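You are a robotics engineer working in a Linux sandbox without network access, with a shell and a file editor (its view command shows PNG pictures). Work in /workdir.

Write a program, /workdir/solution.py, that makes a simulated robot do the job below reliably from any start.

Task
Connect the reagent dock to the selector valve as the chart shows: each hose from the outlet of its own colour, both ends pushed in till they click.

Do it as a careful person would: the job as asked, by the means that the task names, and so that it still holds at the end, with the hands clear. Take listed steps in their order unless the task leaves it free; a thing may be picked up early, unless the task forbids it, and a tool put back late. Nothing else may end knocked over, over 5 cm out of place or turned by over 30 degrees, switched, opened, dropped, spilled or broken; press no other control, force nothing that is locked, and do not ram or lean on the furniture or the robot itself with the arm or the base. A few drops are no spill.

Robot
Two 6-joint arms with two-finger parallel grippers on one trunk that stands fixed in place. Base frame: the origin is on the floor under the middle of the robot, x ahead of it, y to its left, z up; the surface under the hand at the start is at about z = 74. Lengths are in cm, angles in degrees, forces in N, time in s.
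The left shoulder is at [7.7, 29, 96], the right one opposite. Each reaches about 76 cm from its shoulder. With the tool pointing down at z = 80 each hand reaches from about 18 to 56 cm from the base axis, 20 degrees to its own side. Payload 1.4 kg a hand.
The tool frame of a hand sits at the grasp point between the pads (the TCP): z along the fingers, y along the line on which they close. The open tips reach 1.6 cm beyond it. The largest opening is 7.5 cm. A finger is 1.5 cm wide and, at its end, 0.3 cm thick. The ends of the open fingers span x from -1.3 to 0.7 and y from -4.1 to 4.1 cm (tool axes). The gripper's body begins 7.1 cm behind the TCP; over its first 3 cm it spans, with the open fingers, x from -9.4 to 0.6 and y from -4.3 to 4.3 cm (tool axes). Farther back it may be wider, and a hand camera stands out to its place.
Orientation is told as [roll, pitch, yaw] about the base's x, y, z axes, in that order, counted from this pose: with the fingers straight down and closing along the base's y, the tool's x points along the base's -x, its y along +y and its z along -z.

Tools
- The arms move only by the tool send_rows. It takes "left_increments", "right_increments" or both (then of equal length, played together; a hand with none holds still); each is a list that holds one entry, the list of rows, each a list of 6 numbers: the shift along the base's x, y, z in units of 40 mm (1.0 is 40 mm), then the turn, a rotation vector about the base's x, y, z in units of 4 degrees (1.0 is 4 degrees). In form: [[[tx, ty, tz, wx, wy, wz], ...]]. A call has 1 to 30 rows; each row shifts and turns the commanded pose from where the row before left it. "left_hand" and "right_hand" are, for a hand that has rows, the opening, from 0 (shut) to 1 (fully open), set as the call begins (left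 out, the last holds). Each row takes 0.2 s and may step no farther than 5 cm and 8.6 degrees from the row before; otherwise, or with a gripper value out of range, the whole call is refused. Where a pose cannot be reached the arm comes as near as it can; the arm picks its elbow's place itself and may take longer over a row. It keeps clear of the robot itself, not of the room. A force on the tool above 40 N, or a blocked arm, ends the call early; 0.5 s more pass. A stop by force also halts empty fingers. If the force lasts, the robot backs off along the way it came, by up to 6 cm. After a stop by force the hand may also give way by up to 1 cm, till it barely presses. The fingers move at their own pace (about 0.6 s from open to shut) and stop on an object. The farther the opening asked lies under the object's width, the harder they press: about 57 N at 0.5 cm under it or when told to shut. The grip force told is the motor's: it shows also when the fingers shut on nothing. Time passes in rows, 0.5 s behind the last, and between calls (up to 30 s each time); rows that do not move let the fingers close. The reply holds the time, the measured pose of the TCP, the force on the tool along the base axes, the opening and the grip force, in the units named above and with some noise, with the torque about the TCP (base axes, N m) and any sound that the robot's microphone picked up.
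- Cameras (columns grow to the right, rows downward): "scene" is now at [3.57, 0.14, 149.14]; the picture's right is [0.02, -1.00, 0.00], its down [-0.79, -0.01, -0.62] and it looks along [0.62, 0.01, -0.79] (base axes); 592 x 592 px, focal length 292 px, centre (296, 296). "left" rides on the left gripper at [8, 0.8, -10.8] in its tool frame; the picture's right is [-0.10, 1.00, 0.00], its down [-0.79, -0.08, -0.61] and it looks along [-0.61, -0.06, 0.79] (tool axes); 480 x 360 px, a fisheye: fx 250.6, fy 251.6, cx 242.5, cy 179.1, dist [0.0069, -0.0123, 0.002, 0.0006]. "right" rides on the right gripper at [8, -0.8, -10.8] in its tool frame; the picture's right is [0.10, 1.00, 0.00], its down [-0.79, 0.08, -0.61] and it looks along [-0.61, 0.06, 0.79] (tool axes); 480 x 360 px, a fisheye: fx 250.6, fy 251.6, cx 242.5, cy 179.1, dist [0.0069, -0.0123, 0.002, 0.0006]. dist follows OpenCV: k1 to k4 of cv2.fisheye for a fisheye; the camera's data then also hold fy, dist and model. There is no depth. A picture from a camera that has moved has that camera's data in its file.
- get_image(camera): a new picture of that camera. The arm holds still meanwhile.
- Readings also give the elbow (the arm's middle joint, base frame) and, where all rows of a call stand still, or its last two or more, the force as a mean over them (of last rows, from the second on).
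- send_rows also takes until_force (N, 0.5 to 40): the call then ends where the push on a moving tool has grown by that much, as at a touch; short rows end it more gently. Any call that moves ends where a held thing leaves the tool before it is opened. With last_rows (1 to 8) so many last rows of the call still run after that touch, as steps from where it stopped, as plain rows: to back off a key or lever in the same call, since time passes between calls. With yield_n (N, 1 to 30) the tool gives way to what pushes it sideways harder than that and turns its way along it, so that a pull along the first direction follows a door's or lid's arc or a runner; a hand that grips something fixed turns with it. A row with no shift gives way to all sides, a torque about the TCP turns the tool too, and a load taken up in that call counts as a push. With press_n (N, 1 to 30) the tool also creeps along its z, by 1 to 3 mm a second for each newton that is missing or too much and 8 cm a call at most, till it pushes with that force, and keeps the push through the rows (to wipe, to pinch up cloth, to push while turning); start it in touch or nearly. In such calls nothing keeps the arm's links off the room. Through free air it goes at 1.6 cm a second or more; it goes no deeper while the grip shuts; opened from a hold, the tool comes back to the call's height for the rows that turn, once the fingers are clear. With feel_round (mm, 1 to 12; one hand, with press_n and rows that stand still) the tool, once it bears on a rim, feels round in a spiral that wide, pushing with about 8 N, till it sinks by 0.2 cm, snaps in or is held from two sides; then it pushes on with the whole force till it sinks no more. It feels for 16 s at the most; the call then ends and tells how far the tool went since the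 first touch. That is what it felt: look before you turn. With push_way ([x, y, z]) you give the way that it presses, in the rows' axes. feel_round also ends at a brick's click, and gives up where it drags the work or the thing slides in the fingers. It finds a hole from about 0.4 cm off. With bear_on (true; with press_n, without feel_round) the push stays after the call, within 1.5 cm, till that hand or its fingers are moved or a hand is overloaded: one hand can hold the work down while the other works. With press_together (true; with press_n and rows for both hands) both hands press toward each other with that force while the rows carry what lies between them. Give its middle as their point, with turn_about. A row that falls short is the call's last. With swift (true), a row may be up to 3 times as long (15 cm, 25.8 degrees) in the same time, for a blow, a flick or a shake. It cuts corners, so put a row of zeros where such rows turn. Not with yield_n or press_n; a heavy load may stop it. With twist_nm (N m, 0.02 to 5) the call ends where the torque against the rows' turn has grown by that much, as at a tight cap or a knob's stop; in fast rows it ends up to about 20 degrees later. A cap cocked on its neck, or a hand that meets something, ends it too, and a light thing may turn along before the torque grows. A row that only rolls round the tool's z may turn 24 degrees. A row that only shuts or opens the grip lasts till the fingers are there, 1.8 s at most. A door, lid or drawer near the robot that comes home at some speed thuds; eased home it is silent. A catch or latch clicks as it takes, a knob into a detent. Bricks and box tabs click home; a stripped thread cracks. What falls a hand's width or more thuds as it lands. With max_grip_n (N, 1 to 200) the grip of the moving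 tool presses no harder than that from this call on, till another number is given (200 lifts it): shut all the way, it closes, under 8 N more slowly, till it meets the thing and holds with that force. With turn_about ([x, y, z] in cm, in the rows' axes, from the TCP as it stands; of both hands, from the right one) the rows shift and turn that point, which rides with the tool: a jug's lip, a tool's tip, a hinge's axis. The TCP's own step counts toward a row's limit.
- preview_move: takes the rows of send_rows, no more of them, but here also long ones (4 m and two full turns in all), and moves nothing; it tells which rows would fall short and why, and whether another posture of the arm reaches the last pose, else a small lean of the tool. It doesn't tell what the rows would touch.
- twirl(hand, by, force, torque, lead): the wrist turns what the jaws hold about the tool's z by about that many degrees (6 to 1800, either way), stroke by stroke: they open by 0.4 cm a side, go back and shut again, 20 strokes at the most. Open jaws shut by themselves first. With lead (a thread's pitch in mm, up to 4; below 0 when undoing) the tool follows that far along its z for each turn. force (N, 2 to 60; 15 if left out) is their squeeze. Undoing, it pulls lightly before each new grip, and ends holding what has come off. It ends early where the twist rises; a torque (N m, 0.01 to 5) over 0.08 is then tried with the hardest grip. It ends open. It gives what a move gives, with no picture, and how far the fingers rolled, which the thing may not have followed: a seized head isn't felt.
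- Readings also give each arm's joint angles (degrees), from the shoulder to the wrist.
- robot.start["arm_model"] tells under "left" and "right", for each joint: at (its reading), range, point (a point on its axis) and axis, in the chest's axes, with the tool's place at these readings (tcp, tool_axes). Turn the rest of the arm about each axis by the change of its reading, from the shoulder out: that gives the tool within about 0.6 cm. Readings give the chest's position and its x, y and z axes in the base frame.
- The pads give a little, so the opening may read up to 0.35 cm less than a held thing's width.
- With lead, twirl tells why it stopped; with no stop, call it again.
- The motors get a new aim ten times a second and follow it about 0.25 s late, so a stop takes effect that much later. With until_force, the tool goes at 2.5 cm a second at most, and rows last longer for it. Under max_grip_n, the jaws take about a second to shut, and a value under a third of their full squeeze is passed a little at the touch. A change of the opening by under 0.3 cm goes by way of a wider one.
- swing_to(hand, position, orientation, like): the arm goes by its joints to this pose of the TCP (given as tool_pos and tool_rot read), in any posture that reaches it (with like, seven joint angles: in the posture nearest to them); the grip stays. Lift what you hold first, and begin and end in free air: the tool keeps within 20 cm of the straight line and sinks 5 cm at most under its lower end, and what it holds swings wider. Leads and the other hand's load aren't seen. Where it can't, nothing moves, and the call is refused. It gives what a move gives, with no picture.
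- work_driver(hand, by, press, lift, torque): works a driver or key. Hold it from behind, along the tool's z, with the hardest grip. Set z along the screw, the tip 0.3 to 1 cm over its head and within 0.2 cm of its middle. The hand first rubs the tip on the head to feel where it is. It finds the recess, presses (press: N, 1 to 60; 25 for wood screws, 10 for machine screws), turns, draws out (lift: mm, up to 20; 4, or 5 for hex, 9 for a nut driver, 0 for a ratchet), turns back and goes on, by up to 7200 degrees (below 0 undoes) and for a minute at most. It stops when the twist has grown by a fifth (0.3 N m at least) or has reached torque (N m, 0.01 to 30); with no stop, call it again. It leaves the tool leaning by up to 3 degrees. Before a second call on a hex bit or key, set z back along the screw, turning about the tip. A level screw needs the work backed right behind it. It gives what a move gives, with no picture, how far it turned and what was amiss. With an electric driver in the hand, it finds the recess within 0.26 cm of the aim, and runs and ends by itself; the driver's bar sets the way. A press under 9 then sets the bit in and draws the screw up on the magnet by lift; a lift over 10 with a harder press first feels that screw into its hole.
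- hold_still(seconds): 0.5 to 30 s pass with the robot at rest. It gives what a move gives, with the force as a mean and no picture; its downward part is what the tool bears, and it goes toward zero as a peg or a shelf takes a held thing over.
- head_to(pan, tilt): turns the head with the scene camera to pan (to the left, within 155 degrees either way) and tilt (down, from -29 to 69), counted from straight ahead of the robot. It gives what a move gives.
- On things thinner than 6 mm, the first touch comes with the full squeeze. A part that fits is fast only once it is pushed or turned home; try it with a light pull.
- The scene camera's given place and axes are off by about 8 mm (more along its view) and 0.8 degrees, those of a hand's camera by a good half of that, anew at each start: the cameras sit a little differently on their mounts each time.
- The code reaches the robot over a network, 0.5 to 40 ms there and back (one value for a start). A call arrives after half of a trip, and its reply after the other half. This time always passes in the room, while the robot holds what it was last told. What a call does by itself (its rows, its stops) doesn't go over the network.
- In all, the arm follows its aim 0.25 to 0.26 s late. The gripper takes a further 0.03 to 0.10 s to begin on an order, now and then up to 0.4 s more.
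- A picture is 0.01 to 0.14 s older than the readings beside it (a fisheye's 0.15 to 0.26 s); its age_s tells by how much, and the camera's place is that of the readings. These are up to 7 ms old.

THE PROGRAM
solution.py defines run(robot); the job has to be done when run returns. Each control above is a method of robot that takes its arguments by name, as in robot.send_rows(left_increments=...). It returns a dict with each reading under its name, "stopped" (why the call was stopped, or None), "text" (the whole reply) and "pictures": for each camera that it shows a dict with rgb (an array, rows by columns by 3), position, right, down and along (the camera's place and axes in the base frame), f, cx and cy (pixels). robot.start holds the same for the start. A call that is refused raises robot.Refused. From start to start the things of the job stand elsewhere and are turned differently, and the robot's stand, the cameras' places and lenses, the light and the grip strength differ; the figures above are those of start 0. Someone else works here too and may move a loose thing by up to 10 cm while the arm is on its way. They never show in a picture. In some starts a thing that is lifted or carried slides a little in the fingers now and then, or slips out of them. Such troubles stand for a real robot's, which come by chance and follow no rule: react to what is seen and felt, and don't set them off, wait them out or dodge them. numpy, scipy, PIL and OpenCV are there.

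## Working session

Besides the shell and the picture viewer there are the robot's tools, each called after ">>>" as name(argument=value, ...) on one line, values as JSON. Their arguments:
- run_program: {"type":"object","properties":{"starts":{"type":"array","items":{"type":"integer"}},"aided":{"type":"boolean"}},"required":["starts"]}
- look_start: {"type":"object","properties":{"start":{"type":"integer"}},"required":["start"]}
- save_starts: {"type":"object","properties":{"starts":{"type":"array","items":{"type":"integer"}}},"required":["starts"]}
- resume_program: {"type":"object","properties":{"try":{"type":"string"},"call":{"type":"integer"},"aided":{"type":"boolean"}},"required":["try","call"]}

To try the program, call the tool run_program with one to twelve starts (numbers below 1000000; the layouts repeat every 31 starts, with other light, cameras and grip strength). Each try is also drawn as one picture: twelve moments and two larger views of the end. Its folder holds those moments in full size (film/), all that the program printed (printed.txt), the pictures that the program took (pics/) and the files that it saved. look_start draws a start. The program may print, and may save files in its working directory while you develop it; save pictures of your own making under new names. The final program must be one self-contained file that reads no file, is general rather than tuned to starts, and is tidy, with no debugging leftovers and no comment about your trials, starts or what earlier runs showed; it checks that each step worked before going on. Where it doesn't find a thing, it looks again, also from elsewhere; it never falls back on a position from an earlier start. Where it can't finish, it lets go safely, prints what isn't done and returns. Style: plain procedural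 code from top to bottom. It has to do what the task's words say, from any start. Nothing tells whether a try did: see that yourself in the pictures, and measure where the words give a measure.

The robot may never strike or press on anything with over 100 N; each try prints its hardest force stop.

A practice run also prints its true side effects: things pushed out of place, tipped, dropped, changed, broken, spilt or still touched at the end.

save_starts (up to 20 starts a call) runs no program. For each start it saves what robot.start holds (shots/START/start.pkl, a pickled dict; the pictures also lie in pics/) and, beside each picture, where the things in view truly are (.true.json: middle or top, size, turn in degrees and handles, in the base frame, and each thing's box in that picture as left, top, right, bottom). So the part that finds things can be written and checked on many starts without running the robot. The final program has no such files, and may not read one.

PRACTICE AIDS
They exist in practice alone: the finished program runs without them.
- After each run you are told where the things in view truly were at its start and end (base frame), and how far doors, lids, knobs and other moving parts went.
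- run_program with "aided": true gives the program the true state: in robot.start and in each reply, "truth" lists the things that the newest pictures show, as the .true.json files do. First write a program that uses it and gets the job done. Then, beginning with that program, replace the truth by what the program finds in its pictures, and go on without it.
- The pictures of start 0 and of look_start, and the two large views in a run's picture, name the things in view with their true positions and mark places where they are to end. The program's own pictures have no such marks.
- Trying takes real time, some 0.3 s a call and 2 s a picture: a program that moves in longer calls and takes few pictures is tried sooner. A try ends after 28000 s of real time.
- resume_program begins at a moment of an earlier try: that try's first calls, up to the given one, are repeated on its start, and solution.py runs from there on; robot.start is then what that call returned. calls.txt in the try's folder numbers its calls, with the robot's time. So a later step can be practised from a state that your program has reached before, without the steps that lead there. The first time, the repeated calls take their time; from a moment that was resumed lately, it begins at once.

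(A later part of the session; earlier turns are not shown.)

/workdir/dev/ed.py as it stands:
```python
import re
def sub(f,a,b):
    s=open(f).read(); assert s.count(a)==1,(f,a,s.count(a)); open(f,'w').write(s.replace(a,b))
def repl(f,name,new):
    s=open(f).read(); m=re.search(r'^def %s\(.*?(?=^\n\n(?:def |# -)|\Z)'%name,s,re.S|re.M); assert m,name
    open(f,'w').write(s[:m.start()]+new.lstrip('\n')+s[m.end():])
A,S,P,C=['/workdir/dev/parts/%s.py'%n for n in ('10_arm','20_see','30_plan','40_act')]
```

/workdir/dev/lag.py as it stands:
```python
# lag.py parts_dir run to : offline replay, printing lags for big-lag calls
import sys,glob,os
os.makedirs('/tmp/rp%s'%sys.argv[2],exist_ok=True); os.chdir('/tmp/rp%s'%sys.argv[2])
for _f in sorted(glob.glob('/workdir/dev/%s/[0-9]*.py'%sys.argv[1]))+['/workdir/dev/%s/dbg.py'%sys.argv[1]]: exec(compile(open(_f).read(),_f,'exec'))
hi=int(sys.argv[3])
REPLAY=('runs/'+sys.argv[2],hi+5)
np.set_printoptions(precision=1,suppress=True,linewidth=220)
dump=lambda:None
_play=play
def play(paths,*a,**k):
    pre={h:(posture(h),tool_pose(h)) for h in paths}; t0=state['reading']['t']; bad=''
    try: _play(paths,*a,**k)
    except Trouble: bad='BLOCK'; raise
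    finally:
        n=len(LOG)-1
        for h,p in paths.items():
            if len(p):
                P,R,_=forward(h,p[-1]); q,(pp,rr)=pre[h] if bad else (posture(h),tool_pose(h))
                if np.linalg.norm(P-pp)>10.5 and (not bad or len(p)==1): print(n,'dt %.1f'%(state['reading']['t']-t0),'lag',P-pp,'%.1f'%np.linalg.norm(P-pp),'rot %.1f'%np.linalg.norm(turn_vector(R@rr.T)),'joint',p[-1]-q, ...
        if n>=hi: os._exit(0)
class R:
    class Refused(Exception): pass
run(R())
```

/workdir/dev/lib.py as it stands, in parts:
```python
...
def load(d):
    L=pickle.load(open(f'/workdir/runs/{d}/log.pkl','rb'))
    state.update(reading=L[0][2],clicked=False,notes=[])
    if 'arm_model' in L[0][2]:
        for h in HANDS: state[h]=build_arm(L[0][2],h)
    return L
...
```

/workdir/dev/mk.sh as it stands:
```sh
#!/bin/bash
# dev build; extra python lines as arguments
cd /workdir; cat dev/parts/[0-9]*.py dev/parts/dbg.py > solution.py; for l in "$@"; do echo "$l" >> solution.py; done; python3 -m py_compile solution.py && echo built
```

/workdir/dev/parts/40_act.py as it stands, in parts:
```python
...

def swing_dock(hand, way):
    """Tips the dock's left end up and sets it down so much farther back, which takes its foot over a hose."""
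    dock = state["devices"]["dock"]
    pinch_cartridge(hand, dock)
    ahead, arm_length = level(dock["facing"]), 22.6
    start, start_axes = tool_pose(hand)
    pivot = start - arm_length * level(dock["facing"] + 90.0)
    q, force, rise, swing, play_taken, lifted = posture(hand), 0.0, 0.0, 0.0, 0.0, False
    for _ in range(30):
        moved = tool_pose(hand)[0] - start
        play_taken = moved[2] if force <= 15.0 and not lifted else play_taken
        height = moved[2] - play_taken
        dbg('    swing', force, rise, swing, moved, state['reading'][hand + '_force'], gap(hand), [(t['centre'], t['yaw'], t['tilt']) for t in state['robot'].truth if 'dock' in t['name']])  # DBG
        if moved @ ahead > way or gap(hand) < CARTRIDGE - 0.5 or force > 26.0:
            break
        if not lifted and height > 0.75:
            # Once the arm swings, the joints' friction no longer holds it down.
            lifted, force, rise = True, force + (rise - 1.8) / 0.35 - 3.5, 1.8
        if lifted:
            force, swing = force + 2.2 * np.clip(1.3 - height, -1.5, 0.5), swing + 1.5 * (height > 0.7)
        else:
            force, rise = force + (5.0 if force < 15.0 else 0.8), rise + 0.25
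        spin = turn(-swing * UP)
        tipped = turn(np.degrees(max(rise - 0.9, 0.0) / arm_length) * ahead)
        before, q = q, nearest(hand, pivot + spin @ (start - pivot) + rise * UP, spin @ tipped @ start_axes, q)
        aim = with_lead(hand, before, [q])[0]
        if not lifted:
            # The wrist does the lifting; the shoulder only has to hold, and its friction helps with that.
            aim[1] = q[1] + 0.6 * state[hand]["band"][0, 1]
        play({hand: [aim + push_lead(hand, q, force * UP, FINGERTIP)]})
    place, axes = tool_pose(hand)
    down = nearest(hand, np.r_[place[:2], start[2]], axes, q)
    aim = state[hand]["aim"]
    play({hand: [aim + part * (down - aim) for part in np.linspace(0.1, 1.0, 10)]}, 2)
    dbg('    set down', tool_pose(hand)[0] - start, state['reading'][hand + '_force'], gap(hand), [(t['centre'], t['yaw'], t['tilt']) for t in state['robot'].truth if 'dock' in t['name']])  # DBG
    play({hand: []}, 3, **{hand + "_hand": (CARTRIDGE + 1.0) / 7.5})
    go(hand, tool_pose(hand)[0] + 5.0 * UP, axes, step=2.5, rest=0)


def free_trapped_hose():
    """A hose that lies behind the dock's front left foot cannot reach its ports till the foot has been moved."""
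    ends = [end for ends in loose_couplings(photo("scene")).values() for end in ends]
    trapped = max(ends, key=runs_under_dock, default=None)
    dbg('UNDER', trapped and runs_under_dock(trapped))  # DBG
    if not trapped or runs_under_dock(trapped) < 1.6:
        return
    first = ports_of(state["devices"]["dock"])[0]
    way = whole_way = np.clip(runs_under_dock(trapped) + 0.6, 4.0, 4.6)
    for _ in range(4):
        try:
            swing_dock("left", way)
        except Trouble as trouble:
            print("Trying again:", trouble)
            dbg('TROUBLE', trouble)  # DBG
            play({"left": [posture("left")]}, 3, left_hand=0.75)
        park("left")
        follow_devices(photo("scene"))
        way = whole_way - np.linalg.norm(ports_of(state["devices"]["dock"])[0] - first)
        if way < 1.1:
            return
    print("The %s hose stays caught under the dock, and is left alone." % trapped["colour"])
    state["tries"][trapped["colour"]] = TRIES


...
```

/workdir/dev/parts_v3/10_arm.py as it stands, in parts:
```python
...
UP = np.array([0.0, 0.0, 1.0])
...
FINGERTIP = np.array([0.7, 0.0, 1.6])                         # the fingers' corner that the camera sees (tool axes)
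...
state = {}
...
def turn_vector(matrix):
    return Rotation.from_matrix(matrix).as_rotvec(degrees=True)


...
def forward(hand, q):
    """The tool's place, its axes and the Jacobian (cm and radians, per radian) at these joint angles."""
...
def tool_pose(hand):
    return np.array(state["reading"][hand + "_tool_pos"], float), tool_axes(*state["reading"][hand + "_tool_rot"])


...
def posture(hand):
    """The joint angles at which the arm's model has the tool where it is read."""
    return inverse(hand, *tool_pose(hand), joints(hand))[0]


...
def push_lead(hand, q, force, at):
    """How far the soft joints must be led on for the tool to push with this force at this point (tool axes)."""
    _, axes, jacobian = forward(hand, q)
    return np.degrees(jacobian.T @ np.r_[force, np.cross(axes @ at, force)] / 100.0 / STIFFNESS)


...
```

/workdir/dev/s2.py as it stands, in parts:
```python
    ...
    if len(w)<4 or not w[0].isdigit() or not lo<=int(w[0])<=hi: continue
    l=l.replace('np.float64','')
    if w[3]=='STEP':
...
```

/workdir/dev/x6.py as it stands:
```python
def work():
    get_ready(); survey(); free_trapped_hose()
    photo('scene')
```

```bash
cd /workdir; (python3 -u dev/lag.py parts 040_start18 125 > /tmp/a18 2>&1 &  python3 -u dev/lag.py parts 040_start21 56 > /tmp/a21 2>&1; wait); cat /tmp/a18 /tmp/a21 | cut -c1-200
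```

```text
39 dt 0.7 lag [5.9 0.9 9.2] 11.0 rot 17.5 joint [ 0.3 -5.  -4.8 -7.7  1.8 -0.7] aim [-5.4 26.4 99.8 -0.7 92.6 -5.9] 
40 dt 0.8 lag [6.1 0.9 9.9] 11.7 rot 18.6 joint [ 0.5 -5.5 -5.  -7.9  2.5 -1.2] aim [-5.1 25.9 99.5 -0.7 93.5 -6.4] 
41 dt 1.2 lag [ 6.3  1.  10.7] 12.5 rot 19.6 joint [ 0.7 -6.  -5.4 -8.   3.3 -1.5] aim [-4.9 25.3 99.1 -0.8 94.3 -6.7] BLOCK
Trying again: the arm was stopped: stopped in row 1 (left hand): the arm was blocked; the commanded pose is now the measured one
78 dt 0.7 lag [5.9 0.9 9.1] 10.9 rot 17.3 joint [ 0.2 -4.9 -4.9 -7.5  1.8 -0.8] aim [-5.2 26.6 99.6 -0.2 93.4 -5.7] 
79 dt 0.7 lag [6.1 1.  9.8] 11.6 rot 18.4 joint [ 0.5 -5.4 -5.2 -7.7  2.6 -1.3] aim [-4.9 26.1 99.2 -0.2 94.3 -6.2] 
80 dt 0.7 lag [ 6.2  1.  10.4] 12.2 rot 19.5 joint [ 0.5 -5.8 -5.  -8.5  2.9 -1.3] aim [-4.7 25.6 98.8 -0.3 95.2 -6.5] 
81 dt 1.3 lag [ 6.4  1.1 11.2] 13.0 rot 20.6 joint [ 0.7 -6.4 -5.4 -8.6  3.8 -1.6] aim [-4.4 25.  98.4 -0.4 96.1 -6.7] BLOCK
Trying again: the arm was stopped: stopped in row 1 (left hand): the arm was blocked; the commanded pose is now the measured one
121 dt 0.7 lag [6.  0.9 9.1] 10.9 rot 17.3 joint [ 0.2 -4.7 -5.  -7.5  1.5 -0.7] aim [ -5.4  26.4 100.1  -0.5  92.7  -5.6] 
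122 dt 0.8 lag [6.1 0.9 9.8] 11.6 rot 18.3 joint [ 0.5 -5.4 -5.1 -7.8  2.3 -1.2] aim [-5.1 25.8 99.7 -0.6 93.6 -6.2] 
123 dt 1.2 lag [ 6.3  1.  10.6] 12.4 rot 19.4 joint [ 0.7 -5.9 -5.5 -7.8  3.1 -1.4] aim [-4.9 25.3 99.3 -0.6 94.4 -6.4] BLOCK
Trying again: the arm was stopped: stopped in row 1 (left hand): the arm was blocked; the commanded pose is now the measured one
46 dt 0.7 lag [5.9 0.6 9.2] 10.9 rot 16.7 joint [ 0.6 -5.7 -5.3 -5.5  1.7 -1. ] aim [-4.8 28.1 96.   7.6 89.6 -3.8] 
47 dt 0.7 lag [6.1 0.7 9.8] 11.5 rot 17.8 joint [ 0.6 -6.2 -5.2 -6.2  2.  -1.2] aim [-4.5 27.6 95.7  7.6 90.4 -3.9] 
48 dt 0.8 lag [ 6.3  0.8 10.3] 12.1 rot 18.9 joint [ 0.6 -6.8 -5.1 -6.8  2.5 -1.3] aim [-4.3 27.  95.3  7.6 91.3 -4.1] 
49 dt 0.9 lag [ 6.4  0.9 10.8] 12.6 rot 19.9 joint [ 0.6 -7.2 -5.  -7.5  2.7 -1.4] aim [-4.  26.5 94.9  7.6 92.2 -4.3] 
50 dt 0.7 lag [ 6.6  1.  11.4] 13.2 rot 20.7 joint [ 0.5 -7.4 -5.4 -7.7  3.1 -1.5] aim [-3.8 26.  94.5  7.6 93.1 -4.5] 
51 dt 0.7 lag [ 7.3  0.8 10.2] 12.6 rot 20.3 joint [-0.4 -5.  -6.4 -8.7 -1.1 -2.3] aim [-5.  28.4 93.3  6.8 88.5 -5.6] 
52 dt 0.7 lag [7.  1.1 9.8] 12.1 rot 19.5 joint [-0.9 -4.5 -6.4 -8.5 -1.5 -2. ] aim [-5.  29.2 91.2  8.5 87.5 -7. ] 
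53 dt 0.7 lag [6.9 1.1 9.2] 11.5 rot 18.8 joint [-0.9 -3.7 -6.5 -8.3 -1.7 -2.1] aim [-5.1 30.5 89.4  9.7 86.6 -8.3] 
54 dt 0.7 lag [6.6 1.  8.5] 10.8 rot 17.4 joint [-0.9 -3.1 -6.7 -7.3 -1.8 -2.3] aim [-5.1 32.1 87.7 11.3 85.7 -9.6] 
```

```bash
cd /workdir; (python3 -u dev/lag.py parts_v3 037_start18 121 > /tmp/a18 2>&1 &  (python3 -u dev/lag.py parts_v2 035_start21 56 > /tmp/a21 2>&1;python3 -u dev/lag.py parts 040_start13 52 > /tmp/a13 2>&1;python3 -u dev/lag.py parts 040_start7 56 > /tmp/a7 2>&1); wait); cat /tmp/a18 /tmp/a21 /tmp/a13 /tmp/a7 | grep -v Trying | cut -c1-200; python3 - <<'EOF'
import pickle
L=pickle.load(open('/workdir/runs/040_start18/log.pkl','rb'))
print(L[41][2]['text'])
EOF
```

```text
41 dt 0.7 lag [ 5.9  0.8 10.6] 12.1 rot 18.8 joint [-0.1 -6.8 -4.5 -7.6  0.3 -0.3] aim [ -6.   24.5 100.1  -0.3  91.2  -5.5] 
42 dt 0.8 lag [ 6.   0.9 11.3] 12.8 rot 19.8 joint [ 0.1 -7.3 -4.7 -7.8  1.5 -0.7] aim [-5.5 23.9 99.7 -0.3 92.5 -6. ] 
43 dt 1.2 lag [ 6.2  0.9 12.1] 13.6 rot 20.9 joint [ 0.5 -7.9 -5.  -7.9  2.3 -1.2] aim [-5.2 23.4 99.4 -0.4 93.4 -6.6] BLOCK
79 dt 0.8 lag [ 5.8  0.9 10.6] 12.1 rot 18.7 joint [-0.2 -6.8 -4.5 -7.5  0.3 -0.2] aim [ -5.9  24.5 100.1  -0.2  91.3  -5.2] 
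80 dt 0.7 lag [ 6.   1.  11.3] 12.8 rot 19.7 joint [ 0.1 -7.2 -4.8 -7.6  1.5 -0.7] aim [-5.5 23.9 99.7 -0.2 92.7 -5.7] 
81 dt 1.2 lag [ 6.2  1.  12.1] 13.6 rot 20.7 joint [ 0.4 -7.8 -5.2 -7.6  2.4 -1.3] aim [-5.2 23.4 99.4 -0.3 93.6 -6.3] BLOCK
118 dt 0.7 lag [ 5.8  0.7 10.7] 12.2 rot 19.0 joint [-0.  -6.9 -4.4 -7.7  0.5 -0. ] aim [ -5.7  24.1 100.7  -1.1  92.3  -4.7] 
119 dt 0.8 lag [ 6.   0.9 11.4] 13.0 rot 20.0 joint [ 0.2 -7.4 -4.8 -7.8  1.8 -0.4] aim [ -5.3  23.6 100.3  -1.2  93.7  -5.1] 
120 dt 1.2 lag [ 6.2  0.9 12.3] 13.8 rot 21.1 joint [ 0.6 -7.9 -5.2 -7.9  2.6 -0.9] aim [ -4.9  23.  100.   -1.3  94.6  -5.6] BLOCK
39 dt 0.9 lag [5.6 0.5 9.7] 11.2 rot 16.6 joint [-0.  -6.9 -4.9 -4.8 -0.4 -0. ] aim [-5.7 26.5 96.9  9.  87.1 -2.9] 
40 dt 0.9 lag [ 5.8  0.6 10.2] 11.8 rot 17.8 joint [ 0.1 -7.5 -4.7 -5.6  0.5 -0.3] aim [-5.3 25.9 96.5  9.  88.4 -3.3] 
41 dt 0.9 lag [ 6.   0.7 10.9] 12.5 rot 18.7 joint [ 0.3 -8.  -5.  -5.7  1.1 -0.9] aim [-5.  25.4 96.1  9.  89.3 -3.9] 
42 dt 1.0 lag [ 6.1  0.8 11.3] 12.9 rot 19.5 joint [ 0.1 -8.2 -5.1 -6.2  1.  -1. ] aim [-4.7 24.8 95.8  9.1 90.1 -4. ] 
43 dt 0.9 lag [ 6.3  0.9 11.9] 13.4 rot 20.3 joint [ 0.1 -8.4 -5.5 -6.3  1.4 -1.2] aim [-4.5 24.3 95.4  9.1 91.  -4.2] 
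46 dt 0.7 lag [5.5 1.2 9.4] 11.0 rot 16.7 joint [ 1.  -6.8 -4.5 -5.2  1.9 -0.8] aim [-13.8  29.   93.2  11.6  83.6 -12.6] 
47 dt 0.7 lag [5.7 1.4 9.9] 11.5 rot 17.8 joint [ 0.6 -7.  -4.6 -6.1  1.6 -1. ] aim [-13.6  28.4  92.9  11.4  84.4 -12.8] 
48 dt 0.7 lag [ 5.9  1.6 10.4] 12.1 rot 18.8 joint [ 0.6 -7.2 -4.8 -6.6  1.8 -1.1] aim [-13.4  27.8  92.6  11.2  85.3 -13. ] 
49 dt 0.7 lag [6.4 1.4 9. ] 11.1 rot 17.9 joint [-0.4 -4.6 -6.  -6.8 -2.6 -1.7] aim [-14.5  30.5  90.1  12.5  80.6 -14.1] 
50 dt 0.8 lag [6.4 1.1 8.5] 10.7 rot 17.8 joint [-0.4 -3.8 -5.8 -7.8 -3.2 -1.2] aim [-13.9  31.5  87.9  13.4  79.8 -15.3] 
51 dt 0.7 lag [5.4 1.2 9.5] 11.0 rot 16.7 joint [ 0.7 -7.1 -4.1 -5.3  2.4 -0.6] aim [-10.4  34.1  84.4  18.7  91.   -8.1] 
52 dt 0.8 lag [ 5.6  1.3 10. ] 11.6 rot 17.6 joint [ 0.6 -7.3 -4.5 -5.7  2.6 -0.8] aim [-10.1  33.5  84.1  18.7  91.9  -8.2] 
53 dt 0.7 lag [ 5.8  1.5 10.5] 12.1 rot 18.4 joint [ 0.5 -7.5 -4.8 -6.   2.8 -0.9] aim [-9.9 33.  83.8 18.7 92.8 -8.4] 
54 dt 0.9 lag [6.1 1.4 8.6] 10.6 rot 16.9 joint [-0.6 -5.  -5.5 -6.3 -1.5 -2.2] aim [-11.2  35.7  82.1  19.6  88.1  -9.8] 
55 dt 0.8 lag [6.6 1.2 8.5] 10.8 rot 17.5 joint [-0.3 -4.  -6.5 -6.7 -1.7 -2.7] aim [-10.9  36.7  79.9  20.4  87.3 -11.1] 
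t: 48.9
left_tool_pos: [53.49, 35.33, 82.81]
left_tool_rot: [4.6, -35.8, -0.5]
left_force: [1.6, -0.1, -4.3]
left_torque: [0.09, 0.16, 0.1]
left_finger_gap: 4.4
left_finger_force: 49.6
left_joint angles: [-5.6, 31.9, 0.0, 104.5, 7.6, 91.0, -4.9]
left_elbow: [21.99, 31.57, 118.46]
right_tool_pos: [26.18, -32.16, 107.9]
right_tool_rot: [-1.0, -15.7, -0.5]
right_force: [-1.3, -0.1, -0.1]
right_torque: [-0.02, 0.0, -0.01]
right_finger_gap: 3.36
right_finger_force: 0.0
right_joint angles: [-5.4, -15.0, 0.0, 93.6, 85.7, 89.6, -4.8]
right_elbow: [1.13, -29.45, 121.44]
left joints allow a turn about the tool's z of: [110.0, -120.0]
chest position: [0.02, 0.01, 96.01]
chest axes: [[1.0, 0.0, -0.0003], [0.0, 1.0, -0.0001], [0.0003, 0.0001, 1.0]]
head pan, tilt: [-0.1, 52.0]
stops so far: 1
stopped in row 1 (left hand): the arm was blocked; the commanded pose is now the measured one
```

```bash
cd /workdir; cat > /tmp/e.py <<'EOF'
exec(open('/workdir/dev/ed.py').read())
sub(C,'''        if not lifted:
            # The wrist does the lifting; the shoulder only has to hold, and its friction helps with that.
            aim[1] = q[1] + 0.6 * state[hand]["band"][0, 1]
        play({hand: [aim + push_lead(hand, q, force * UP, FINGERTIP)]})
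''','''        if not lifted:
            aim[1] = q[1] + 0.6 * state[hand]["band"][0, 1]
        aim += push_lead(hand, q, force * UP, FINGERTIP)
        # A joint that stays far behind its aim counts as blocked.
        aim[3] = max(aim[3], posture(hand)[3] - wrist_lag)
        play({hand: [aim]})
''')
sub(C,'(rise - 1.8) / 0.35 - 3.5','(rise - 1.8) / 0.35 - 6.0')
sub(C,'def swing_dock(hand, way):','def swing_dock(hand, way, wrist_lag):')
sub(C,'''    for _ in range(4):
        try:
            swing_dock("left", way)''','''    for wrist_lag in (6.3, 5.3, 4.3, 5.8):
        try:
            swing_dock("left", way, wrist_lag)''')
EOF
python3 /tmp/e.py; dev/mk.sh "$(cat dev/x6.py)"
```

```text
built
```

>>> run_program(starts=[18,21,49], aided=true)

```text
start 18: the program ran to its end; ended at 70 s after 61 calls; force stops 0; side effects: none; picture: runs/041_start18/film.png
truly, at the start (base frame, cm): blue hose middle [31.7, 12.0, 74.3]; blue coupling middle [32.0, 39.3, 74.7], turned 1.0 degrees; blue coupling middle [32.0, -15.3, 74.6], turned 0.0 degrees; green hose middle [38.6, -0.6, 74.3]; green coupling middle [39.9, 26.7, 74.7], turned -1.0 degrees; green coupling middle [37.7, -27.8, 74.6], turned -2.0 degrees; red hose middle [27.5, 3.8, 74.3]; red coupling middle [28.2, 31.0, 74.7], turned 0.0 degrees; red coupling middle [27.4, -23.5, 74.6], turned -1.0 degrees; purple hose middle [45.6, 17.3, 74.3]; purple coupling middle [49.1, 44.3, 74.6], turned -5.0 degrees; purple coupling middle [42.4, -9.7, 74.6], turned -7.0 degrees; orange hose middle [35.1, 11.0, 74.3]; orange coupling middle [35.4, 38.3, 74.7], turned 1.0 degrees; orange coupling middle [35.4, -16.3, 74.6], turned 0.0 degrees; reagent dock middle [53.2, 24.8, 77.3],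 turned -85.0 degrees
truly, at the end (base frame, cm): blue hose middle [31.7, 12.0, 74.3]; blue coupling middle [32.0, 39.3, 74.7], turned 1.0 degrees; blue coupling middle [32.0, -15.3, 74.6], turned 0.0 degrees; green hose middle [38.6, -0.6, 74.3]; green coupling middle [39.9, 26.7, 74.7], turned -1.0 degrees; green coupling middle [37.7, -27.8, 74.6], turned -2.0 degrees; red hose middle [27.5, 3.8, 74.3]; red coupling middle [28.2, 31.0, 74.7], turned 0.0 degrees; red coupling middle [27.4, -23.5, 74.6], turned -1.0 degrees; purple hose middle [45.6, 17.3, 74.3]; purple coupling middle [49.1, 44.3, 74.7], turned -3.0 degrees; purple coupling middle [42.4, -9.7, 74.6], turned -7.0 degrees; orange hose middle [35.1, 11.0, 74.3]; orange coupling middle [35.4, 38.3, 74.7], turned 1.0 degrees; orange coupling middle [35.4, -16.3, 74.6], turned 0.0 degrees; head block middle [30.0, 62.6, 74.7], turned -90.0 degrees
Trying again: the arm was stopped: stopped in row 5 (left hand): the held thing left the tool; the commanded pose is now the measured one

start 21: the program ran to its end; ended at 76 s after 64 calls; force stops 0; side effects: none; picture: runs/041_start21/film.png
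truly, at the start (base frame, cm): blue hose middle [30.3, 16.7, 74.3]; blue coupling middle [30.0, 43.8, 74.7], turned 2.0 degrees; blue coupling middle [32.3, -10.4, 74.7], turned 3.0 degrees; green hose middle [42.2, 18.8, 74.3]; green coupling middle [48.2, 45.4, 74.7], turned -14.0 degrees; green coupling middle [36.8, -7.8, 74.6], turned -6.0 degrees; red hose middle [32.5, -2.7, 74.4]; red coupling middle [28.0, 23.7, 74.7], turned -4.0 degrees; red coupling middle [36.8, -29.2, 74.6], turned -1.0 degrees; purple hose middle [41.2, 15.1, 74.3]; purple coupling middle [41.2, 41.5, 74.6], turned 166.0 degrees; purple coupling middle [40.8, -11.1, 74.7], turned 158.0 degrees; orange hose middle [32.2, 4.8, 74.3]; orange coupling middle [34.8, 31.6, 74.7], turned 7.0 degrees; orange coupling middle [27.5, -21.6, 74.6], turned -1.0 degrees; reagent dock middle [52.3, 23.6, 77.3], turned -88.0 degrees
truly, at the end (base frame, cm): blue hose middle [30.3, 16.7, 74.3]; blue coupling middle [30.0, 43.8, 74.7], turned 2.0 degrees; blue coupling middle [32.3, -10.4, 74.7], turned 3.0 degrees; green hose middle [42.2, 18.8, 74.3]; green coupling middle [48.1, 45.4, 74.7], turned -13.0 degrees; green coupling middle [36.8, -7.8, 74.6], turned -6.0 degrees; red hose middle [32.5, -2.7, 74.4]; red coupling middle [28.0, 23.7, 74.7], turned -4.0 degrees; red coupling middle [36.8, -29.2, 74.6], turned -1.0 degrees; purple hose middle [41.2, 15.1, 74.3]; purple coupling middle [41.2, 41.5, 74.6], turned 166.0 degrees; purple coupling middle [40.8, -11.1, 74.7], turned 158.0 degrees; orange hose middle [32.2, 4.8, 74.3]; orange coupling middle [34.8, 31.6, 74.7], turned 7.0 degrees; orange coupling middle [27.5, -21.6, 74.6], turned -1.0 degrees; head block middle [30.0, 62.6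, 74.7], turned -90.0 degrees

start 49: the program ran to its end; ended at 124 s after 104 calls; force stops 0; side effects: none; picture: runs/041_start49/film.png
truly, at the start (base frame, cm): blue hose middle [31.7, 12.0, 74.3]; blue coupling middle [32.0, 39.3, 74.7], turned 1.0 degrees; blue coupling middle [32.0, -15.3, 74.6], turned 0.0 degrees; green hose middle [38.6, -0.6, 74.3]; green coupling middle [39.9, 26.7, 74.7], turned -1.0 degrees; green coupling middle [37.7, -27.8, 74.6], turned -2.0 degrees; red hose middle [27.5, 3.8, 74.3]; red coupling middle [28.2, 31.0, 74.7], turned 0.0 degrees; red coupling middle [27.4, -23.5, 74.6], turned -1.0 degrees; purple hose middle [45.6, 17.3, 74.3]; purple coupling middle [49.1, 44.3, 74.6], turned -5.0 degrees; purple coupling middle [42.4, -9.7, 74.6], turned -7.0 degrees; orange hose middle [35.1, 11.0, 74.3]; orange coupling middle [35.4, 38.3, 74.7], turned 1.0 degrees; orange coupling middle [35.4, -16.3, 74.6], turned 0.0 degrees; reagent dock middle [53.2, 24.8, 77.3], turned -85.0 degrees
truly, at the end (base frame, cm): blue hose middle [31.7, 12.0, 74.3]; blue coupling middle [32.0, 39.3, 74.7], turned 1.0 degrees; blue coupling middle [32.0, -15.3, 74.6], turned 0.0 degrees; green hose middle [38.6, -0.6, 74.3]; green coupling middle [39.9, 26.7, 74.7], turned -1.0 degrees; green coupling middle [37.7, -27.8, 74.6], turned -2.0 degrees; red hose middle [27.5, 3.8, 74.3]; red coupling middle [28.2, 31.0, 74.7], turned 0.0 degrees; red coupling middle [27.4, -23.5, 74.6], turned -1.0 degrees; purple hose middle [45.6, 17.3, 74.3]; purple coupling middle [49.1, 44.3, 74.7], turned -3.0 degrees; purple coupling middle [42.4, -9.7, 74.6], turned -7.0 degrees; orange hose middle [35.1, 11.0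, 74.3]; orange coupling middle [35.4, 38.3, 74.7], turned 1.0 degrees; orange coupling middle [35.4, -16.3, 74.6], turned 0.0 degrees; head block middle [30.0, 62.6, 74.7], turned -90.0 degrees
Trying again: the arm was stopped: stopped in row 1 (left hand): the arm was blocked; the commanded pose is now the measured one
```

```bash
cd /workdir; for d in runs/041_*; do echo $d; grep "swing\|set down\|UNDER\|TROUBLE" $d/dbg.txt | cut -c22-150 | sed 's/np.float64//g' | tail -n +5| head -22; done
```

```text
runs/041_start18
 swing 15.0 0.75 0.0 [0.17 0.09 0.69] [-9.3, -2.1, -16.3] 4.41 [([53.2, 24.8, 77.3], -85.0, 0)]
 swing 15.8 1.0 0.0 [ 0.22 -0.04  0.81] [-8.5, -0.2, -16.1] 4.41 [([53.2, 24.8, 77.4], -85.0, 0)]
 swing 16.6 1.25 0.0 [ 0.22 -0.07  0.94] [-6.8, 0.1, -17.5] 4.41 [([53.2, 24.8, 77.4], -85.0, 0)]
 swing 17.4 1.5 0.0 [ 0.25 -0.1   1.01] [-5.2, -0.2, -17.5] 4.41 [([53.2, 24.8, 77.4], -85.0, 0)]
 swing 18.2 1.75 0.0 [ 0.28 -0.13  1.1 ] [-2.5, 0.8, -19.6] 4.42 [([53.2, 24.8, 77.5], -85.0, 0)]
 swing 19.0 2.0 0.0 [ 0.31 -0.15  1.29] [-1.0, 0.5, -20.4] 4.41 [([53.2, 24.8, 77.5], -85.0, 1)]
 swing 19.8 2.25 0.0 [ 0.33 -0.22  1.45] [-0.9, 1.5, -20.9] 4.41 [([53.2, 24.8, 77.6], -85.0, 1)]
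 swing 16.19 1.8 1.5 [ 0.24 -0.04  1.32] [-8.8, -3.1, -17.4] 4.41 [([53.2, 24.8, 77.6], -85.0, 1)]
 swing 17.29 1.8 1.5 [0.25 0.01 1.37] [-6.0, -3.7, -20.2] 4.41 [([53.2, 24.8, 77.6], -85.0, 1)]
 swing 18.39 1.8 1.5 [0.26 0.01 1.4 ] [-6.7, -3.6, -21.0] 4.41 [([53.2, 24.8, 77.6], -85.0, 1)]
 swing 19.49 1.8 3.0 [ 0.89 -0.26  2.09] [-10.9, -3.6, -18.9] 4.42 [([53.6, 24.6, 78.0], -87.0, 3)]
 swing 19.27 1.8 4.5 [ 1.62 -0.51  2.92] [-15.9, -4.3, -15.6] 4.39 [([54.0, 24.5, 78.5], -88.0, 5)]
 swing 17.22 1.8 6.0 [ 1.95 -0.59  3.02] [-15.2, -3.8, -13.4] 4.37 [([54.2, 24.5, 78.5], -89.0, 5)]
 swing 14.95 1.8 7.5 [ 2.4  -0.48  2.39] [-15.2, -3.1, -13.1] 4.37 [([54.4, 24.5, 78.2], -90.0, 4)]
 swing 14.07 1.8 9.0 [ 2.94 -0.53  2.1 ] [-15.9, -3.2, -12.8] 4.37 [([54.8, 24.5, 78.1], -92.0, 3)]
 swing 13.83 1.8 10.5 [ 3.56 -0.63  2.02] [-15.6, -2.7, -13.0] 4.37 [([55.1, 24.4, 78.0], -93.0, 3)]
 swing 13.77 1.8 12.0 [ 4.09 -0.74  1.95] [-16.7, -3.7, -14.1] 4.37 [([55.4, 24.3, 78.0], -95.0, 3)]
UBLE the arm was stopped: stopped in row 5 (left hand): the held thing left the tool; the commanded pose is now the measured one
runs/041_start21
 swing 15.0 0.75 0.0 [0.24 0.1  0.39] [-8.2, -0.9, -18.1] 4.35 [([52.3, 23.6, 77.4], -88.0, 0)]
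 swing 15.8 1.0 0.0 [ 0.28 -0.01  0.51] [-8.7, -0.3, -18.0] 4.35 [([52.3, 23.6, 77.4], -88.0, 0)]
 swing 16.6 1.25 0.0 [ 0.3  -0.02  0.57] [-6.4, 1.0, -18.6] 4.35 [([52.3, 23.6, 77.4], -88.0, 0)]
 swing 17.4 1.5 0.0 [ 0.31 -0.05  0.69] [-4.9, 1.3, -19.5] 4.35 [([52.3, 23.6, 77.5], -88.0, 1)]
 swing 18.2 1.75 0.0 [ 0.33 -0.09  0.81] [-3.8, 2.4, -18.4] 4.35 [([52.3, 23.6, 77.5], -88.0, 1)]
 swing 19.0 2.0 0.0 [ 0.38 -0.13  1.01] [-2.7, 0.6, -20.9] 4.35 [([52.3, 23.5, 77.6], -88.0, 1)]
 swing 19.8 2.25 0.0 [ 0.38 -0.24  1.31] [-1.4, 1.1, -20.4] 4.35 [([52.3, 23.5, 77.8], -88.0, 2)]
 swing 15.92 1.8 1.5 [ 0.37 -0.13  1.27] [-12.7, -2.6, -17.9] 4.35 [([52.3, 23.5, 77.8], -88.0, 2)]
 swing 16.85 1.8 3.0 [ 0.75 -0.22  1.72] [-13.8, -3.5, -17.4] 4.35 [([52.5, 23.4, 78.1], -89.0, 3)]
 swing 16.78 1.8 4.5 [ 1.31 -0.3   1.77] [-15.6, -4.3, -17.5] 4.35 [([52.9, 23.3, 78.1], -90.0, 3)]
 swing 16.6 1.8 6.0 [ 1.96 -0.4   1.9 ] [-14.7, -3.2, -16.8] 4.35 [([53.2, 23.3, 78.1], -92.0, 4)]
 swing 16.14 1.8 7.5 [ 2.54 -0.5   1.93] [-16.6, -3.2, -16.8] 4.35 [([53.5, 23.2, 78.2], -93.0, 4)]
 swing 15.61 1.8 9.0 [ 3.09 -0.6   1.93] [-16.6, -4.2, -15.6] 4.35 [([53.8, 23.1, 78.2], -95.0, 4)]
 swing 15.09 1.8 10.5 [ 3.71 -0.7   1.91] [-17.1, -2.5, -14.8] 4.35 [([54.2, 23.1, 78.2], -96.0, 4)]
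 swing 14.6 1.8 12.0 [ 4.26 -0.82  1.87] [-17.3, -3.8, -15.3] 4.35 [([54.5, 23.0, 78.1], -98.0, 3)]
 set down [ 3.93 -0.58  0.31] [3.8, 1.9, 2.7] 4.35 [([54.4, 23.3, 77.3], -97.0, 0)]
runs/041_start49
 swing 15.0 0.75 0.0 [ 0.22 -0.02  0.68] [-6.7, -1.0, -15.2] 4.37 [([53.2, 24.8, 77.3], -85.0, 0)]
 swing 15.8 1.0 0.0 [ 0.25 -0.15  0.76] [-8.1, -1.1, -17.5] 4.37 [([53.2, 24.8, 77.4], -85.0, 0)]
 swing 16.6 1.25 0.0 [ 0.27 -0.18  0.86] [-5.6, 0.2, -17.6] 4.37 [([53.2, 24.8, 77.4], -85.0, 0)]
 swing 17.4 1.5 0.0 [ 0.3  -0.22  0.95] [-4.0, 1.3, -17.1] 4.37 [([53.2, 24.8, 77.4], -85.0, 0)]
 swing 18.2 1.75 0.0 [ 0.31 -0.25  1.14] [-3.8, 1.3, -19.1] 4.37 [([53.2, 24.8, 77.5], -85.0, 1)]
 swing 19.0 2.0 0.0 [ 0.33 -0.25  1.24] [-1.9, 0.5, -20.0] 4.37 [([53.2, 24.8, 77.5], -85.0, 1)]
UBLE the arm was stopped: stopped in row 1 (left hand): the arm was blocked; the commanded pose is now the measured one
 swing 0.0 0.0 0.0 [0. 0. 0.] [-2.1, -0.2, 12.5] 4.38 [([53.0, 24.9, 77.3], -84.0, 0)]
 swing 5.0 0.25 0.0 [0.05 0.01 0.31] [-8.9, -1.9, -4.1] 4.38 [([53.0, 24.9, 77.3], -84.0, 0)]
 swing 10.0 0.5 0.0 [0.14 0.02 0.53] [-8.3, -1.5, -9.1] 4.38 [([53.0, 24.9, 77.3], -84.0, 0)]
 swing 15.0 0.75 0.0 [0.18 0.   0.69] [-8.5, -1.2, -16.6] 4.38 [([53.0, 24.9, 77.3], -84.0, 0)]
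 swing 15.8 1.0 0.0 [ 0.24 -0.13  0.81] [-7.2, -1.0, -17.9] 4.38 [([53.0, 24.9, 77.4], -84.0, 0)]
 swing 16.6 1.25 0.0 [ 0.23 -0.19  0.98] [-5.7, -1.4, -18.3] 4.38 [([53.0, 24.8, 77.5], -84.0, 0)]
 swing 17.4 1.5 0.0 [ 0.26 -0.21  1.05] [-3.7, 0.6, -19.4] 4.38 [([53.0, 24.8, 77.5], -84.0, 1)]
 swing 18.2 1.75 0.0 [ 0.27 -0.26  1.23] [-1.7, -0.4, -19.3] 4.38 [([53.0, 24.8, 77.6], -84.0, 1)]
 swing 19.0 2.0 0.0 [ 0.31 -0.31  1.37] [-1.4, -0.2, -19.9] 4.38 [([53.1, 24.8, 77.6], -84.0, 1)]
 swing 19.8 2.25 0.0 [ 0.33 -0.35  1.53] [-0.2, 0.0, -20.8] 4.38 [([53.1, 24.8, 77.7], -84.0, 1)]
 swing 16.1 1.8 1.5 [ 0.25 -0.18  1.41] [-7.7, -3.0, -16.8] 4.38 [([53.1, 24.8, 77.7], -84.0, 2)]
 swing 17.2 1.8 3.0 [ 0.59 -0.33  1.9 ] [-14.0, -4.0, -17.6] 4.37 [([53.2, 24.7, 78.0], -85.0, 3)]
 swing 17.4 1.8 4.5 [ 1.14 -0.41  2.  ] [-13.1, -4.6, -15.7] 4.4 [([53.5, 24.6, 78.1], -86.0, 3)]
 swing 17.37 1.8 6.0 [ 1.74 -0.5   2.06] [-14.1, -5.5, -16.9] 4.41 [([53.9, 24.6, 78.1], -88.0, 3)]
 swing 17.22 1.8 7.5 [ 2.14 -0.54  2.08] [-14.2, -4.5, -17.7] 4.41 [([54.1, 24.5, 78.1], -89.0, 3)]
```

```bash
cd /workdir; (python3 -u dev/lag.py parts 041_start49 90 > /tmp/a18 2>&1 &  (python3 -u dev/lag.py parts 041_start18 56 > /tmp/a21 2>&1); wait); cat /tmp/a18 /tmp/a21 | grep -v Trying | cut -c1-200; python3 dev/tr.py 041_start18 50 60 2>/dev/null | cut -c1-150;  tail -7 runs/041_start18/dbg.txt | cut -c1-200; tail -8 runs/041_start49/dbg.txt | cut -c1-200
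```

```text
41 dt 0.8 lag [5.7 0.9 8.9] 10.6 rot 16.4 joint [ 0.2 -4.8 -5.2 -6.4  1.7 -0.7] aim [-5.3 26.9 99.   1.3 93.  -6.1] 
42 dt 0.7 lag [5.9 0.9 9.5] 11.2 rot 17.4 joint [ 0.5 -5.2 -5.3 -6.7  2.4 -1.2] aim [-4.9 26.4 98.6  1.4 93.9 -6.7] 
43 dt 0.7 lag [ 5.9  1.  10.1] 11.8 rot 18.1 joint [ 0.5 -5.8 -5.5 -6.6  2.9 -1.5] aim [-4.7 25.8 98.2  1.8 94.8 -6.9] 
44 dt 0.8 lag [ 6.   1.1 10.6] 12.2 rot 18.9 joint [ 0.5 -6.2 -5.4 -7.1  3.2 -1.7] aim [-4.5 25.3 97.8  2.1 95.7 -7.2] 
45 dt 0.7 lag [ 5.9  1.1 11.1] 12.6 rot 19.1 joint [ 0.7 -6.7 -5.7 -6.5  3.8 -1.9] aim [-4.2 24.8 97.4  2.9 96.6 -7.4] 
46 dt 1.2 lag [ 6.   1.2 11.8] 13.3 rot 20.0 joint [ 0.9 -7.2 -6.1 -6.3  4.8 -2.2] aim [-4.  24.3 97.   3.  97.5 -7.7] BLOCK
84 dt 0.7 lag [5.2 1.1 9.3] 10.8 rot 16.3 joint [ 0.3 -5.8 -4.7 -5.6  2.7 -1.6] aim [-4.9 25.4 99.4  2.7 94.9 -6.5] 
85 dt 0.8 lag [5.3 1.2 9.8] 11.2 rot 17.1 joint [ 0.3 -6.2 -4.8 -5.9  3.1 -1.9] aim [-4.6 24.8 99.   3.  95.8 -6.7] 
86 dt 0.7 lag [ 5.3  1.3 10.3] 11.6 rot 17.7 joint [ 0.4 -6.7 -4.7 -5.9  3.5 -2.1] aim [-4.4 24.3 98.6  3.7 96.7 -7. ] 
87 dt 0.7 lag [ 5.2  1.4 10.7] 12.0 rot 18.1 joint [ 0.4 -7.1 -4.9 -5.7  4.1 -2.4] aim [-4.1 23.8 98.1  4.3 97.7 -7.3] 
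40 dt 0.7 lag [5.5 0.8 9.3] 10.8 rot 16.9 joint [ 0.5 -5.5 -4.6 -6.7  2.2 -1.3] aim [-4.8 25.9 99.5  1.1 94.1 -6.5] 
41 dt 0.7 lag [5.6 0.9 9.9] 11.4 rot 17.6 joint [ 0.7 -6.  -4.7 -6.6  3.  -1.5] aim [-4.5 25.4 99.1  1.5 94.9 -6.8] 
42 dt 0.8 lag [ 5.6  1.  10.4] 11.9 rot 18.2 joint [ 0.7 -6.5 -5.  -6.4  3.4 -1.8] aim [-4.3 24.9 98.7  1.8 95.8 -7. ] 
43 dt 0.7 lag [ 5.7  1.  11. ] 12.4 rot 19.3 joint [ 0.7 -7.  -4.9 -7.1  3.8 -2. ] aim [-4.1 24.3 98.3  1.9 96.7 -7.3] 
44 dt 0.8 lag [ 5.6  1.2 11.4] 12.7 rot 19.4 joint [ 0.6 -7.4 -4.9 -6.8  3.9 -2.3] aim [-3.8 23.8 97.9  2.7 97.7 -7.6] 
45 dt 0.7 lag [5.8 0.7 8.8] 10.6 rot 16.4 joint [-0.3 -4.5 -5.4 -6.4 -0.8 -2.9] aim [-5.1 26.9 97.5  3.3 92.5 -8.4] 
46 dt 0.7 lag [5.5 0.8 9.7] 11.2 rot 17.1 joint [-0.2 -5.9 -4.8 -6.4  0.1 -2.2] aim [-5.  25.4 98.   3.4 93.5 -7.7] 
47 dt 0.8 lag [ 5.6  0.9 10.1] 11.6 rot 17.6 joint [-0.2 -6.2 -5.1 -6.2  0.2 -2.3] aim [-5.  25.1 97.7  3.5 93.5 -7.7] 
48 dt 0.7 lag [6.3 1.1 9.9] 11.8 rot 18.2 joint [-0.6 -4.6 -6.4 -7.2 -0.9 -2.8] aim [-5.2 26.8 94.9  3.3 91.5 -9.8] 
49 dt 0.8 lag [6.  1.3 9.1] 11.0 rot 17.8 joint [-0.7 -3.8 -5.5 -8.4 -0.4 -2.3] aim [ -5.4  27.8  93.2   4.3  90.3 -11.1] 
50 l 1 [55.5 34.8 85.5] [  6.8 -36.4  -7.2] [-15.2  -3.8 -13.4] 4.37 
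51 l 1 [56.  34.9 84.9] [  6.5 -35.6  -8.1] [-15.2  -3.1 -13.1] 4.37 
52 l 1 [56.5 34.9 84.6] [  6.4 -35.5  -9.4] [-15.9  -3.2 -12.8] 4.37 
53 l 1 [57.1 34.8 84.5] [  6.3 -35.5 -10.9] [-15.6  -2.7 -13. ] 4.37 
54 l 1 [57.6 34.7 84.4] [  6.2 -35.4 -12.3] [-16.7  -3.7 -14.1] 4.37 
55 l 12 [60.9 35.6 86.9] [ 10.9 -42.1 -15.6] [ 0.7  0.2 -0.9] 0.0 row 5 (left hand): the held thing left the tool; 
56 l 4 [60.8 35.6 86.9] [ 10.9 -42.1 -15.6] [ 0.3  0.  -1. ] 5.59 
57 l 2 [60.9 35.6 91.3] [ 11.1 -42.4 -15.7] [-0.1  0.  -4.4] 5.59 
58 l 12 [ 25.5  37.7 107.1] [  0.4 -15.2  -0.4] [ 4.5 -1.5  4.4] 5.59 
59 swing_to 
60 get_image scene
  52    75   59.7     swing 14.07 1.8 9.0 [ 2.94 -0.53  2.1 ] [-15.9, -3.2, -12.8] 4.37 [([54.8, 24.5, 78.1], -92.0, 3)]
  53    76   60.4     swing 13.83 1.8 10.5 [ 3.56 -0.63  2.02] [-15.6, -2.7, -13.0] 4.37 [([55.1, 24.4, 78.0], -93.0, 3)]
  54    77   61.2     swing 13.77 1.8 12.0 [ 4.09 -0.74  1.95] [-16.7, -3.7, -14.1] 4.37 [([55.4, 24.3, 78.0], -95.0, 3)]
  55    78   62.5 TROUBLE the arm was stopped: stopped in row 5 (left hand): the held thing left the tool; the commanded pose is now the measured one
  60    83   69.0   follow dock (array([2.4, 0.2, 0. ]), np.float64(-9.0), np.float32(0.98))
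  60    84   69.0   follow valve (array([0., 0., 0.]), np.float64(0.0), np.float32(1.0))
  61    85   69.0 END {'blue': ['dock', 'valve'], 'green': ['dock', 'valve'], 'red': ['dock', 'valve'], 'purple': ['dock', 'valve'], 'orange': ['dock', 'valve']} {'blue': 0, 'green': 0, 'red': 0, 'pur
  93   118  111.3     swing 17.02 1.8 9.0 [ 2.8  -0.68  2.08] [-15.0, -6.7, -16.4] 4.41 [([54.4, 24.4, 78.1], -90.0, 3)]
  94   119  112.1     swing 16.82 1.8 10.5 [ 3.46 -0.78  2.01] [-15.2, -5.6, -17.8] 4.41 [([54.8, 24.3, 78.1], -92.0, 3)]
  95   120  112.8     swing 16.78 1.8 12.0 [ 3.97 -0.91  1.99] [-16.1, -5.3, -16.9] 4.41 [([55.1, 24.3, 78.0], -93.0, 3)]
  96   121  113.5     swing 16.78 1.8 13.5 [ 4.55 -1.06  1.99] [-15.9, -7.4, -17.8] 4.41 [([55.4, 24.2, 78.0], -95.0, 3)]
  97   123  116.5     set down [ 4.15 -0.97  0.35] [6.0, 1.1, 4.0] 4.37 [([55.2, 24.5, 77.3], -94.0, 0)]
 103   129  123.2   follow dock (array([2. , 0.4, 0. ]), np.float64(-8.0), np.float32(1.01))
 103   129  123.2   follow valve (array([0., 0., 0.]), np.float64(0.0), np.float32(1.0))
 104   131  123.2 END {'blue': ['dock', 'valve'], 'green': ['dock', 'valve'], 'red': ['dock', 'valve'], 'purple': ['dock', 'valve'], 'orange': ['dock', 'valve']} {'blue': 0, 'green': 0, 'red': 0, 'pur
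```

```bash
cd /workdir; cat > /tmp/e.py <<'EOF'
exec(open('/workdir/dev/ed.py').read())
sub(C,'''        # A joint that stays far behind its aim counts as blocked.
        aim[3] = max(aim[3], posture(hand)[3] - wrist_lag)
''','''        # A tool that stays turned too far from its aim counts as blocked, so the wrist's lead is cut short.
        aim[3] += max(np.linalg.norm(turn_vector(forward(hand, aim)[1] @ tool_pose(hand)[1].T)) - lag, 0.0)
''')
sub(C,'def swing_dock(hand, way, wrist_lag):','def swing_dock(hand, way, lag):')
sub(C,'''    for wrist_lag in (6.3, 5.3, 4.3, 5.8):
        try:
            swing_dock("left", way, wrist_lag)''','''    for lag in (18.0, 17.0, 16.0, 17.5):
        try:
            swing_dock("left", way, lag)''')
EOF
python3 /tmp/e.py; python3 dev/s2.py 037_start26; awk '$1>=389 && $1<=470' runs/037_start24/dbg.txt | grep -v follow | cut -c1-190 | sed 's/np.float64//g; s/array//g' | head -70
```

```text
== 037_start26 
11 gre v 44,-26 h-83 plug r t27 l0fp+
53 gre d 44,26 h94 plug l t27 l0fp+
96 pur v 34,-31 h-95 plug r t27 l0fp+
134 pur d 52,18 h95 z74.9 shift l t0 l-24T >44,23 h96 !172 fingers do not get down round purple couplin
177 pur d 52,18 h90 shift l t0f l24T >45,23 h90 !191 fingers do not get down round purple couplin
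196 pur d 52,18 h89 rake l t0 l26
217 pur d 51,18 h100 shift l t-12 l-24T >43,23 h101
243 pur d 49,23 h110 shift l t-12 l-20 >36,21 h128
267 ora v 44,-35 h-92 plug r t27 l0fp+
308 ora d 46,18 h96 plug l t27 l-15ffffffffff !457 orange did not find its port in dock
470 ora d 47,20 h92 z74.9 plug l t27 l-15fp+
516 blu v 49,-18 h-104 shift r t27f l-10 >43,-21 h-101
542 blu v 44,-21 h-101 plug r t27 l0fp+
586 blu d 38,32 h108 plug l t27 l0fp+
626 red v 31,-25 h-89 plug r t27 l0fp+
669 red d 31,29 h111 plug l t27 l0fp+
711 pur d 56,5 h16 z82.7 NONE
714 pur d 56,5 h16 z82.7 NONE
717 pur d 56,6 h19 z82.7 NONE
 389   752  485.3 STEP red valve [53.3   1.75 74.7 ] -100.54 {'hand': 'left', 'tilt': 0.0, 'flip': True, 'lean': -24.0, 'cost': 3.666666666666667, 'tight': True} shift (([46.8,  0. , 74
 392   757  493.3   look (([52.54,  1.07, 73.89]), -91) agree 0.87 true ([52.8, 1.1, 74.6], 175.0, 90)
 392   757  493.3   rooms [1.0, 1.25]
 396   761  498.3   look (([52.42,  1.96, 74.24]), -90) agree 0.7 true ([52.8, 1.1, 74.6], 175.0, 90)
 399   764  502.7     down 0.7 0.98 [ 0.15 -0.22  0.07] [-15.8, 11.3, 4.9]
 400   765  504.1     down 0.0 0.92 [-0.28 -0.04 -0.13] [-6.5, 1.5, 7.3]
 402   767  505.0   look (([52.56,  1.99, 74.31]), -90) agree 0.8 true ([52.8, 1.1, 74.6], 175.0, 90)
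 402   767  505.0   off 1.16 0.06 0.46 True
 403   769  506.9   gap 0.0
 403   769  506.9 TROUBLE the fingers did not get the red coupling
 408   780  514.1 STEP red valve [53.3   1.75 74.7 ] -95.24 {'hand': 'left', 'tilt': -12.0, 'flip': True, 'lean': -24.0, 'cost': 4.266666666666667, 'tight': True} shift (([45.8,  0. , 7
 411   786  521.5   look (([52.34,  1.2 , 74.83]), -88) agree 0.8 true ([52.7, 0.7, 74.6], 178.0, 90)
 411   786  521.5   rooms [1.0, 1.25]
 415   790  526.2   look (([52.07,  1.13, 74.58]), -88) agree 0.8 true ([52.7, 0.7, 74.6], 178.0, 90)
 417   792  529.0     down 0.7 0.01 [-0.07 -0.   -0.03] [-8.6, 6.6, 3.2]
 418   792  530.2     down 0.0 0.41 [-0.07 -0.08 -0.03] [-11.7, 6.5, 5.5]
 420   795  531.1   look (([52.35,  1.74, 74.62]), -86) agree 0.8 true ([52.7, 0.7, 74.6], 178.0, 90)
 420   795  531.1   off 0.61 0.65 0.41 True
 421   797  533.1   gap 0.0
 421   797  533.1 TROUBLE the fingers did not get the red coupling
 426   807  540.2 STEP red valve [53.3   1.75 74.7 ] -96.82 {'hand': 'left', 'tilt': 12.0, 'flip': False, 'lean': 24.0, 'cost': 4.266666666666667, 'tight': True} shift (([45.8,  0. , 74
 429   813  549.5   look (([53.17,  0.74, 75.3 ]), -86) agree 1.0 true ([52.7, 0.7, 74.7], 178.0, 88)
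 429   813  549.5   rooms [1.0, 1.25]
 433   817  554.2   look (([53.36,  1.35, 74.14]), -87) agree 0.97 true ([52.7, 0.7, 74.7], 178.0, 88)
 435   822  557.2     down 0.7 0.8 [ 0.   -0.08 -0.  ] [-15.3, 7.4, 8.4]
 436   825  558.6     down 0.0 1.4 [ 0.01 -0.08  0.  ] [-17.7, 7.7, 12.7]
 438   828  559.5   look (([53.88,  1.82, 73.77]), -84) agree 0.83 true ([52.8, 0.7, 74.7], 178.0, 89)
 438   828  559.5   off 2.21 0.5 0.33 True
 439   831  560.6 TROUBLE the fingers do not get down round the red coupling
 444   839  569.4 STEP red valve [53.3   1.75 74.7 ] -96.7 {'hand': 'left', 'tilt': 0.0, 'flip': False, 'lean': 26.0, 'cost': 0.0} rake  true ([52.8, 0.7, 74.6], 178.0, 90)
 447   846  577.9   look (([53.42,  0.67, 74.68]), -84) agree 1.0 true ([52.8, 0.7, 74.6], 178.0, 90)
 451   852  582.8   look (([53.4 ,  0.94, 74.27]), -83) agree 0.97 true ([52.8, 0.7, 74.6], 178.0, 90)
 455   864  589.3     down 1.7 0.14 [-0.   -0.21  0.  ] [-9.5, 3.9, 4.0]
 456   867  590.4     down 0.7 0.41 [ 0.02 -0.16  0.  ] [-1.8, -0.5, 5.6]
 457   870  591.5     down 0.0 0.92 [ 0.06 -0.2   0.  ] [-3.1, -0.7, 9.2]
 457   870  591.5   rake [-0.56  0.19  2.36] ([52.9, 1.4, 74.9], 180.0, 101)
 459   877  593.4   raked [-4.13  1.12  2.61] ([49.4, 2.7, 75.0], -162.0, 103)
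 465   889  601.3 STEP red valve [53.55  3.25 74.7 ] -92.29 {'hand': 'left', 'tilt': -12.0, 'flip': True, 'lean': -24.0, 'cost': 4.266666666666667, 'tight': True} shift (([44.8,  2. , 7
 468   895  609.4   look (([52.58,  3.39, 75.1 ]), -79) agree 0.8 true ([53.0, 2.6, 74.7], -173.0, 89)
 468   895  609.4 TROUBLE the red coupling does not lie as it seemed to
```

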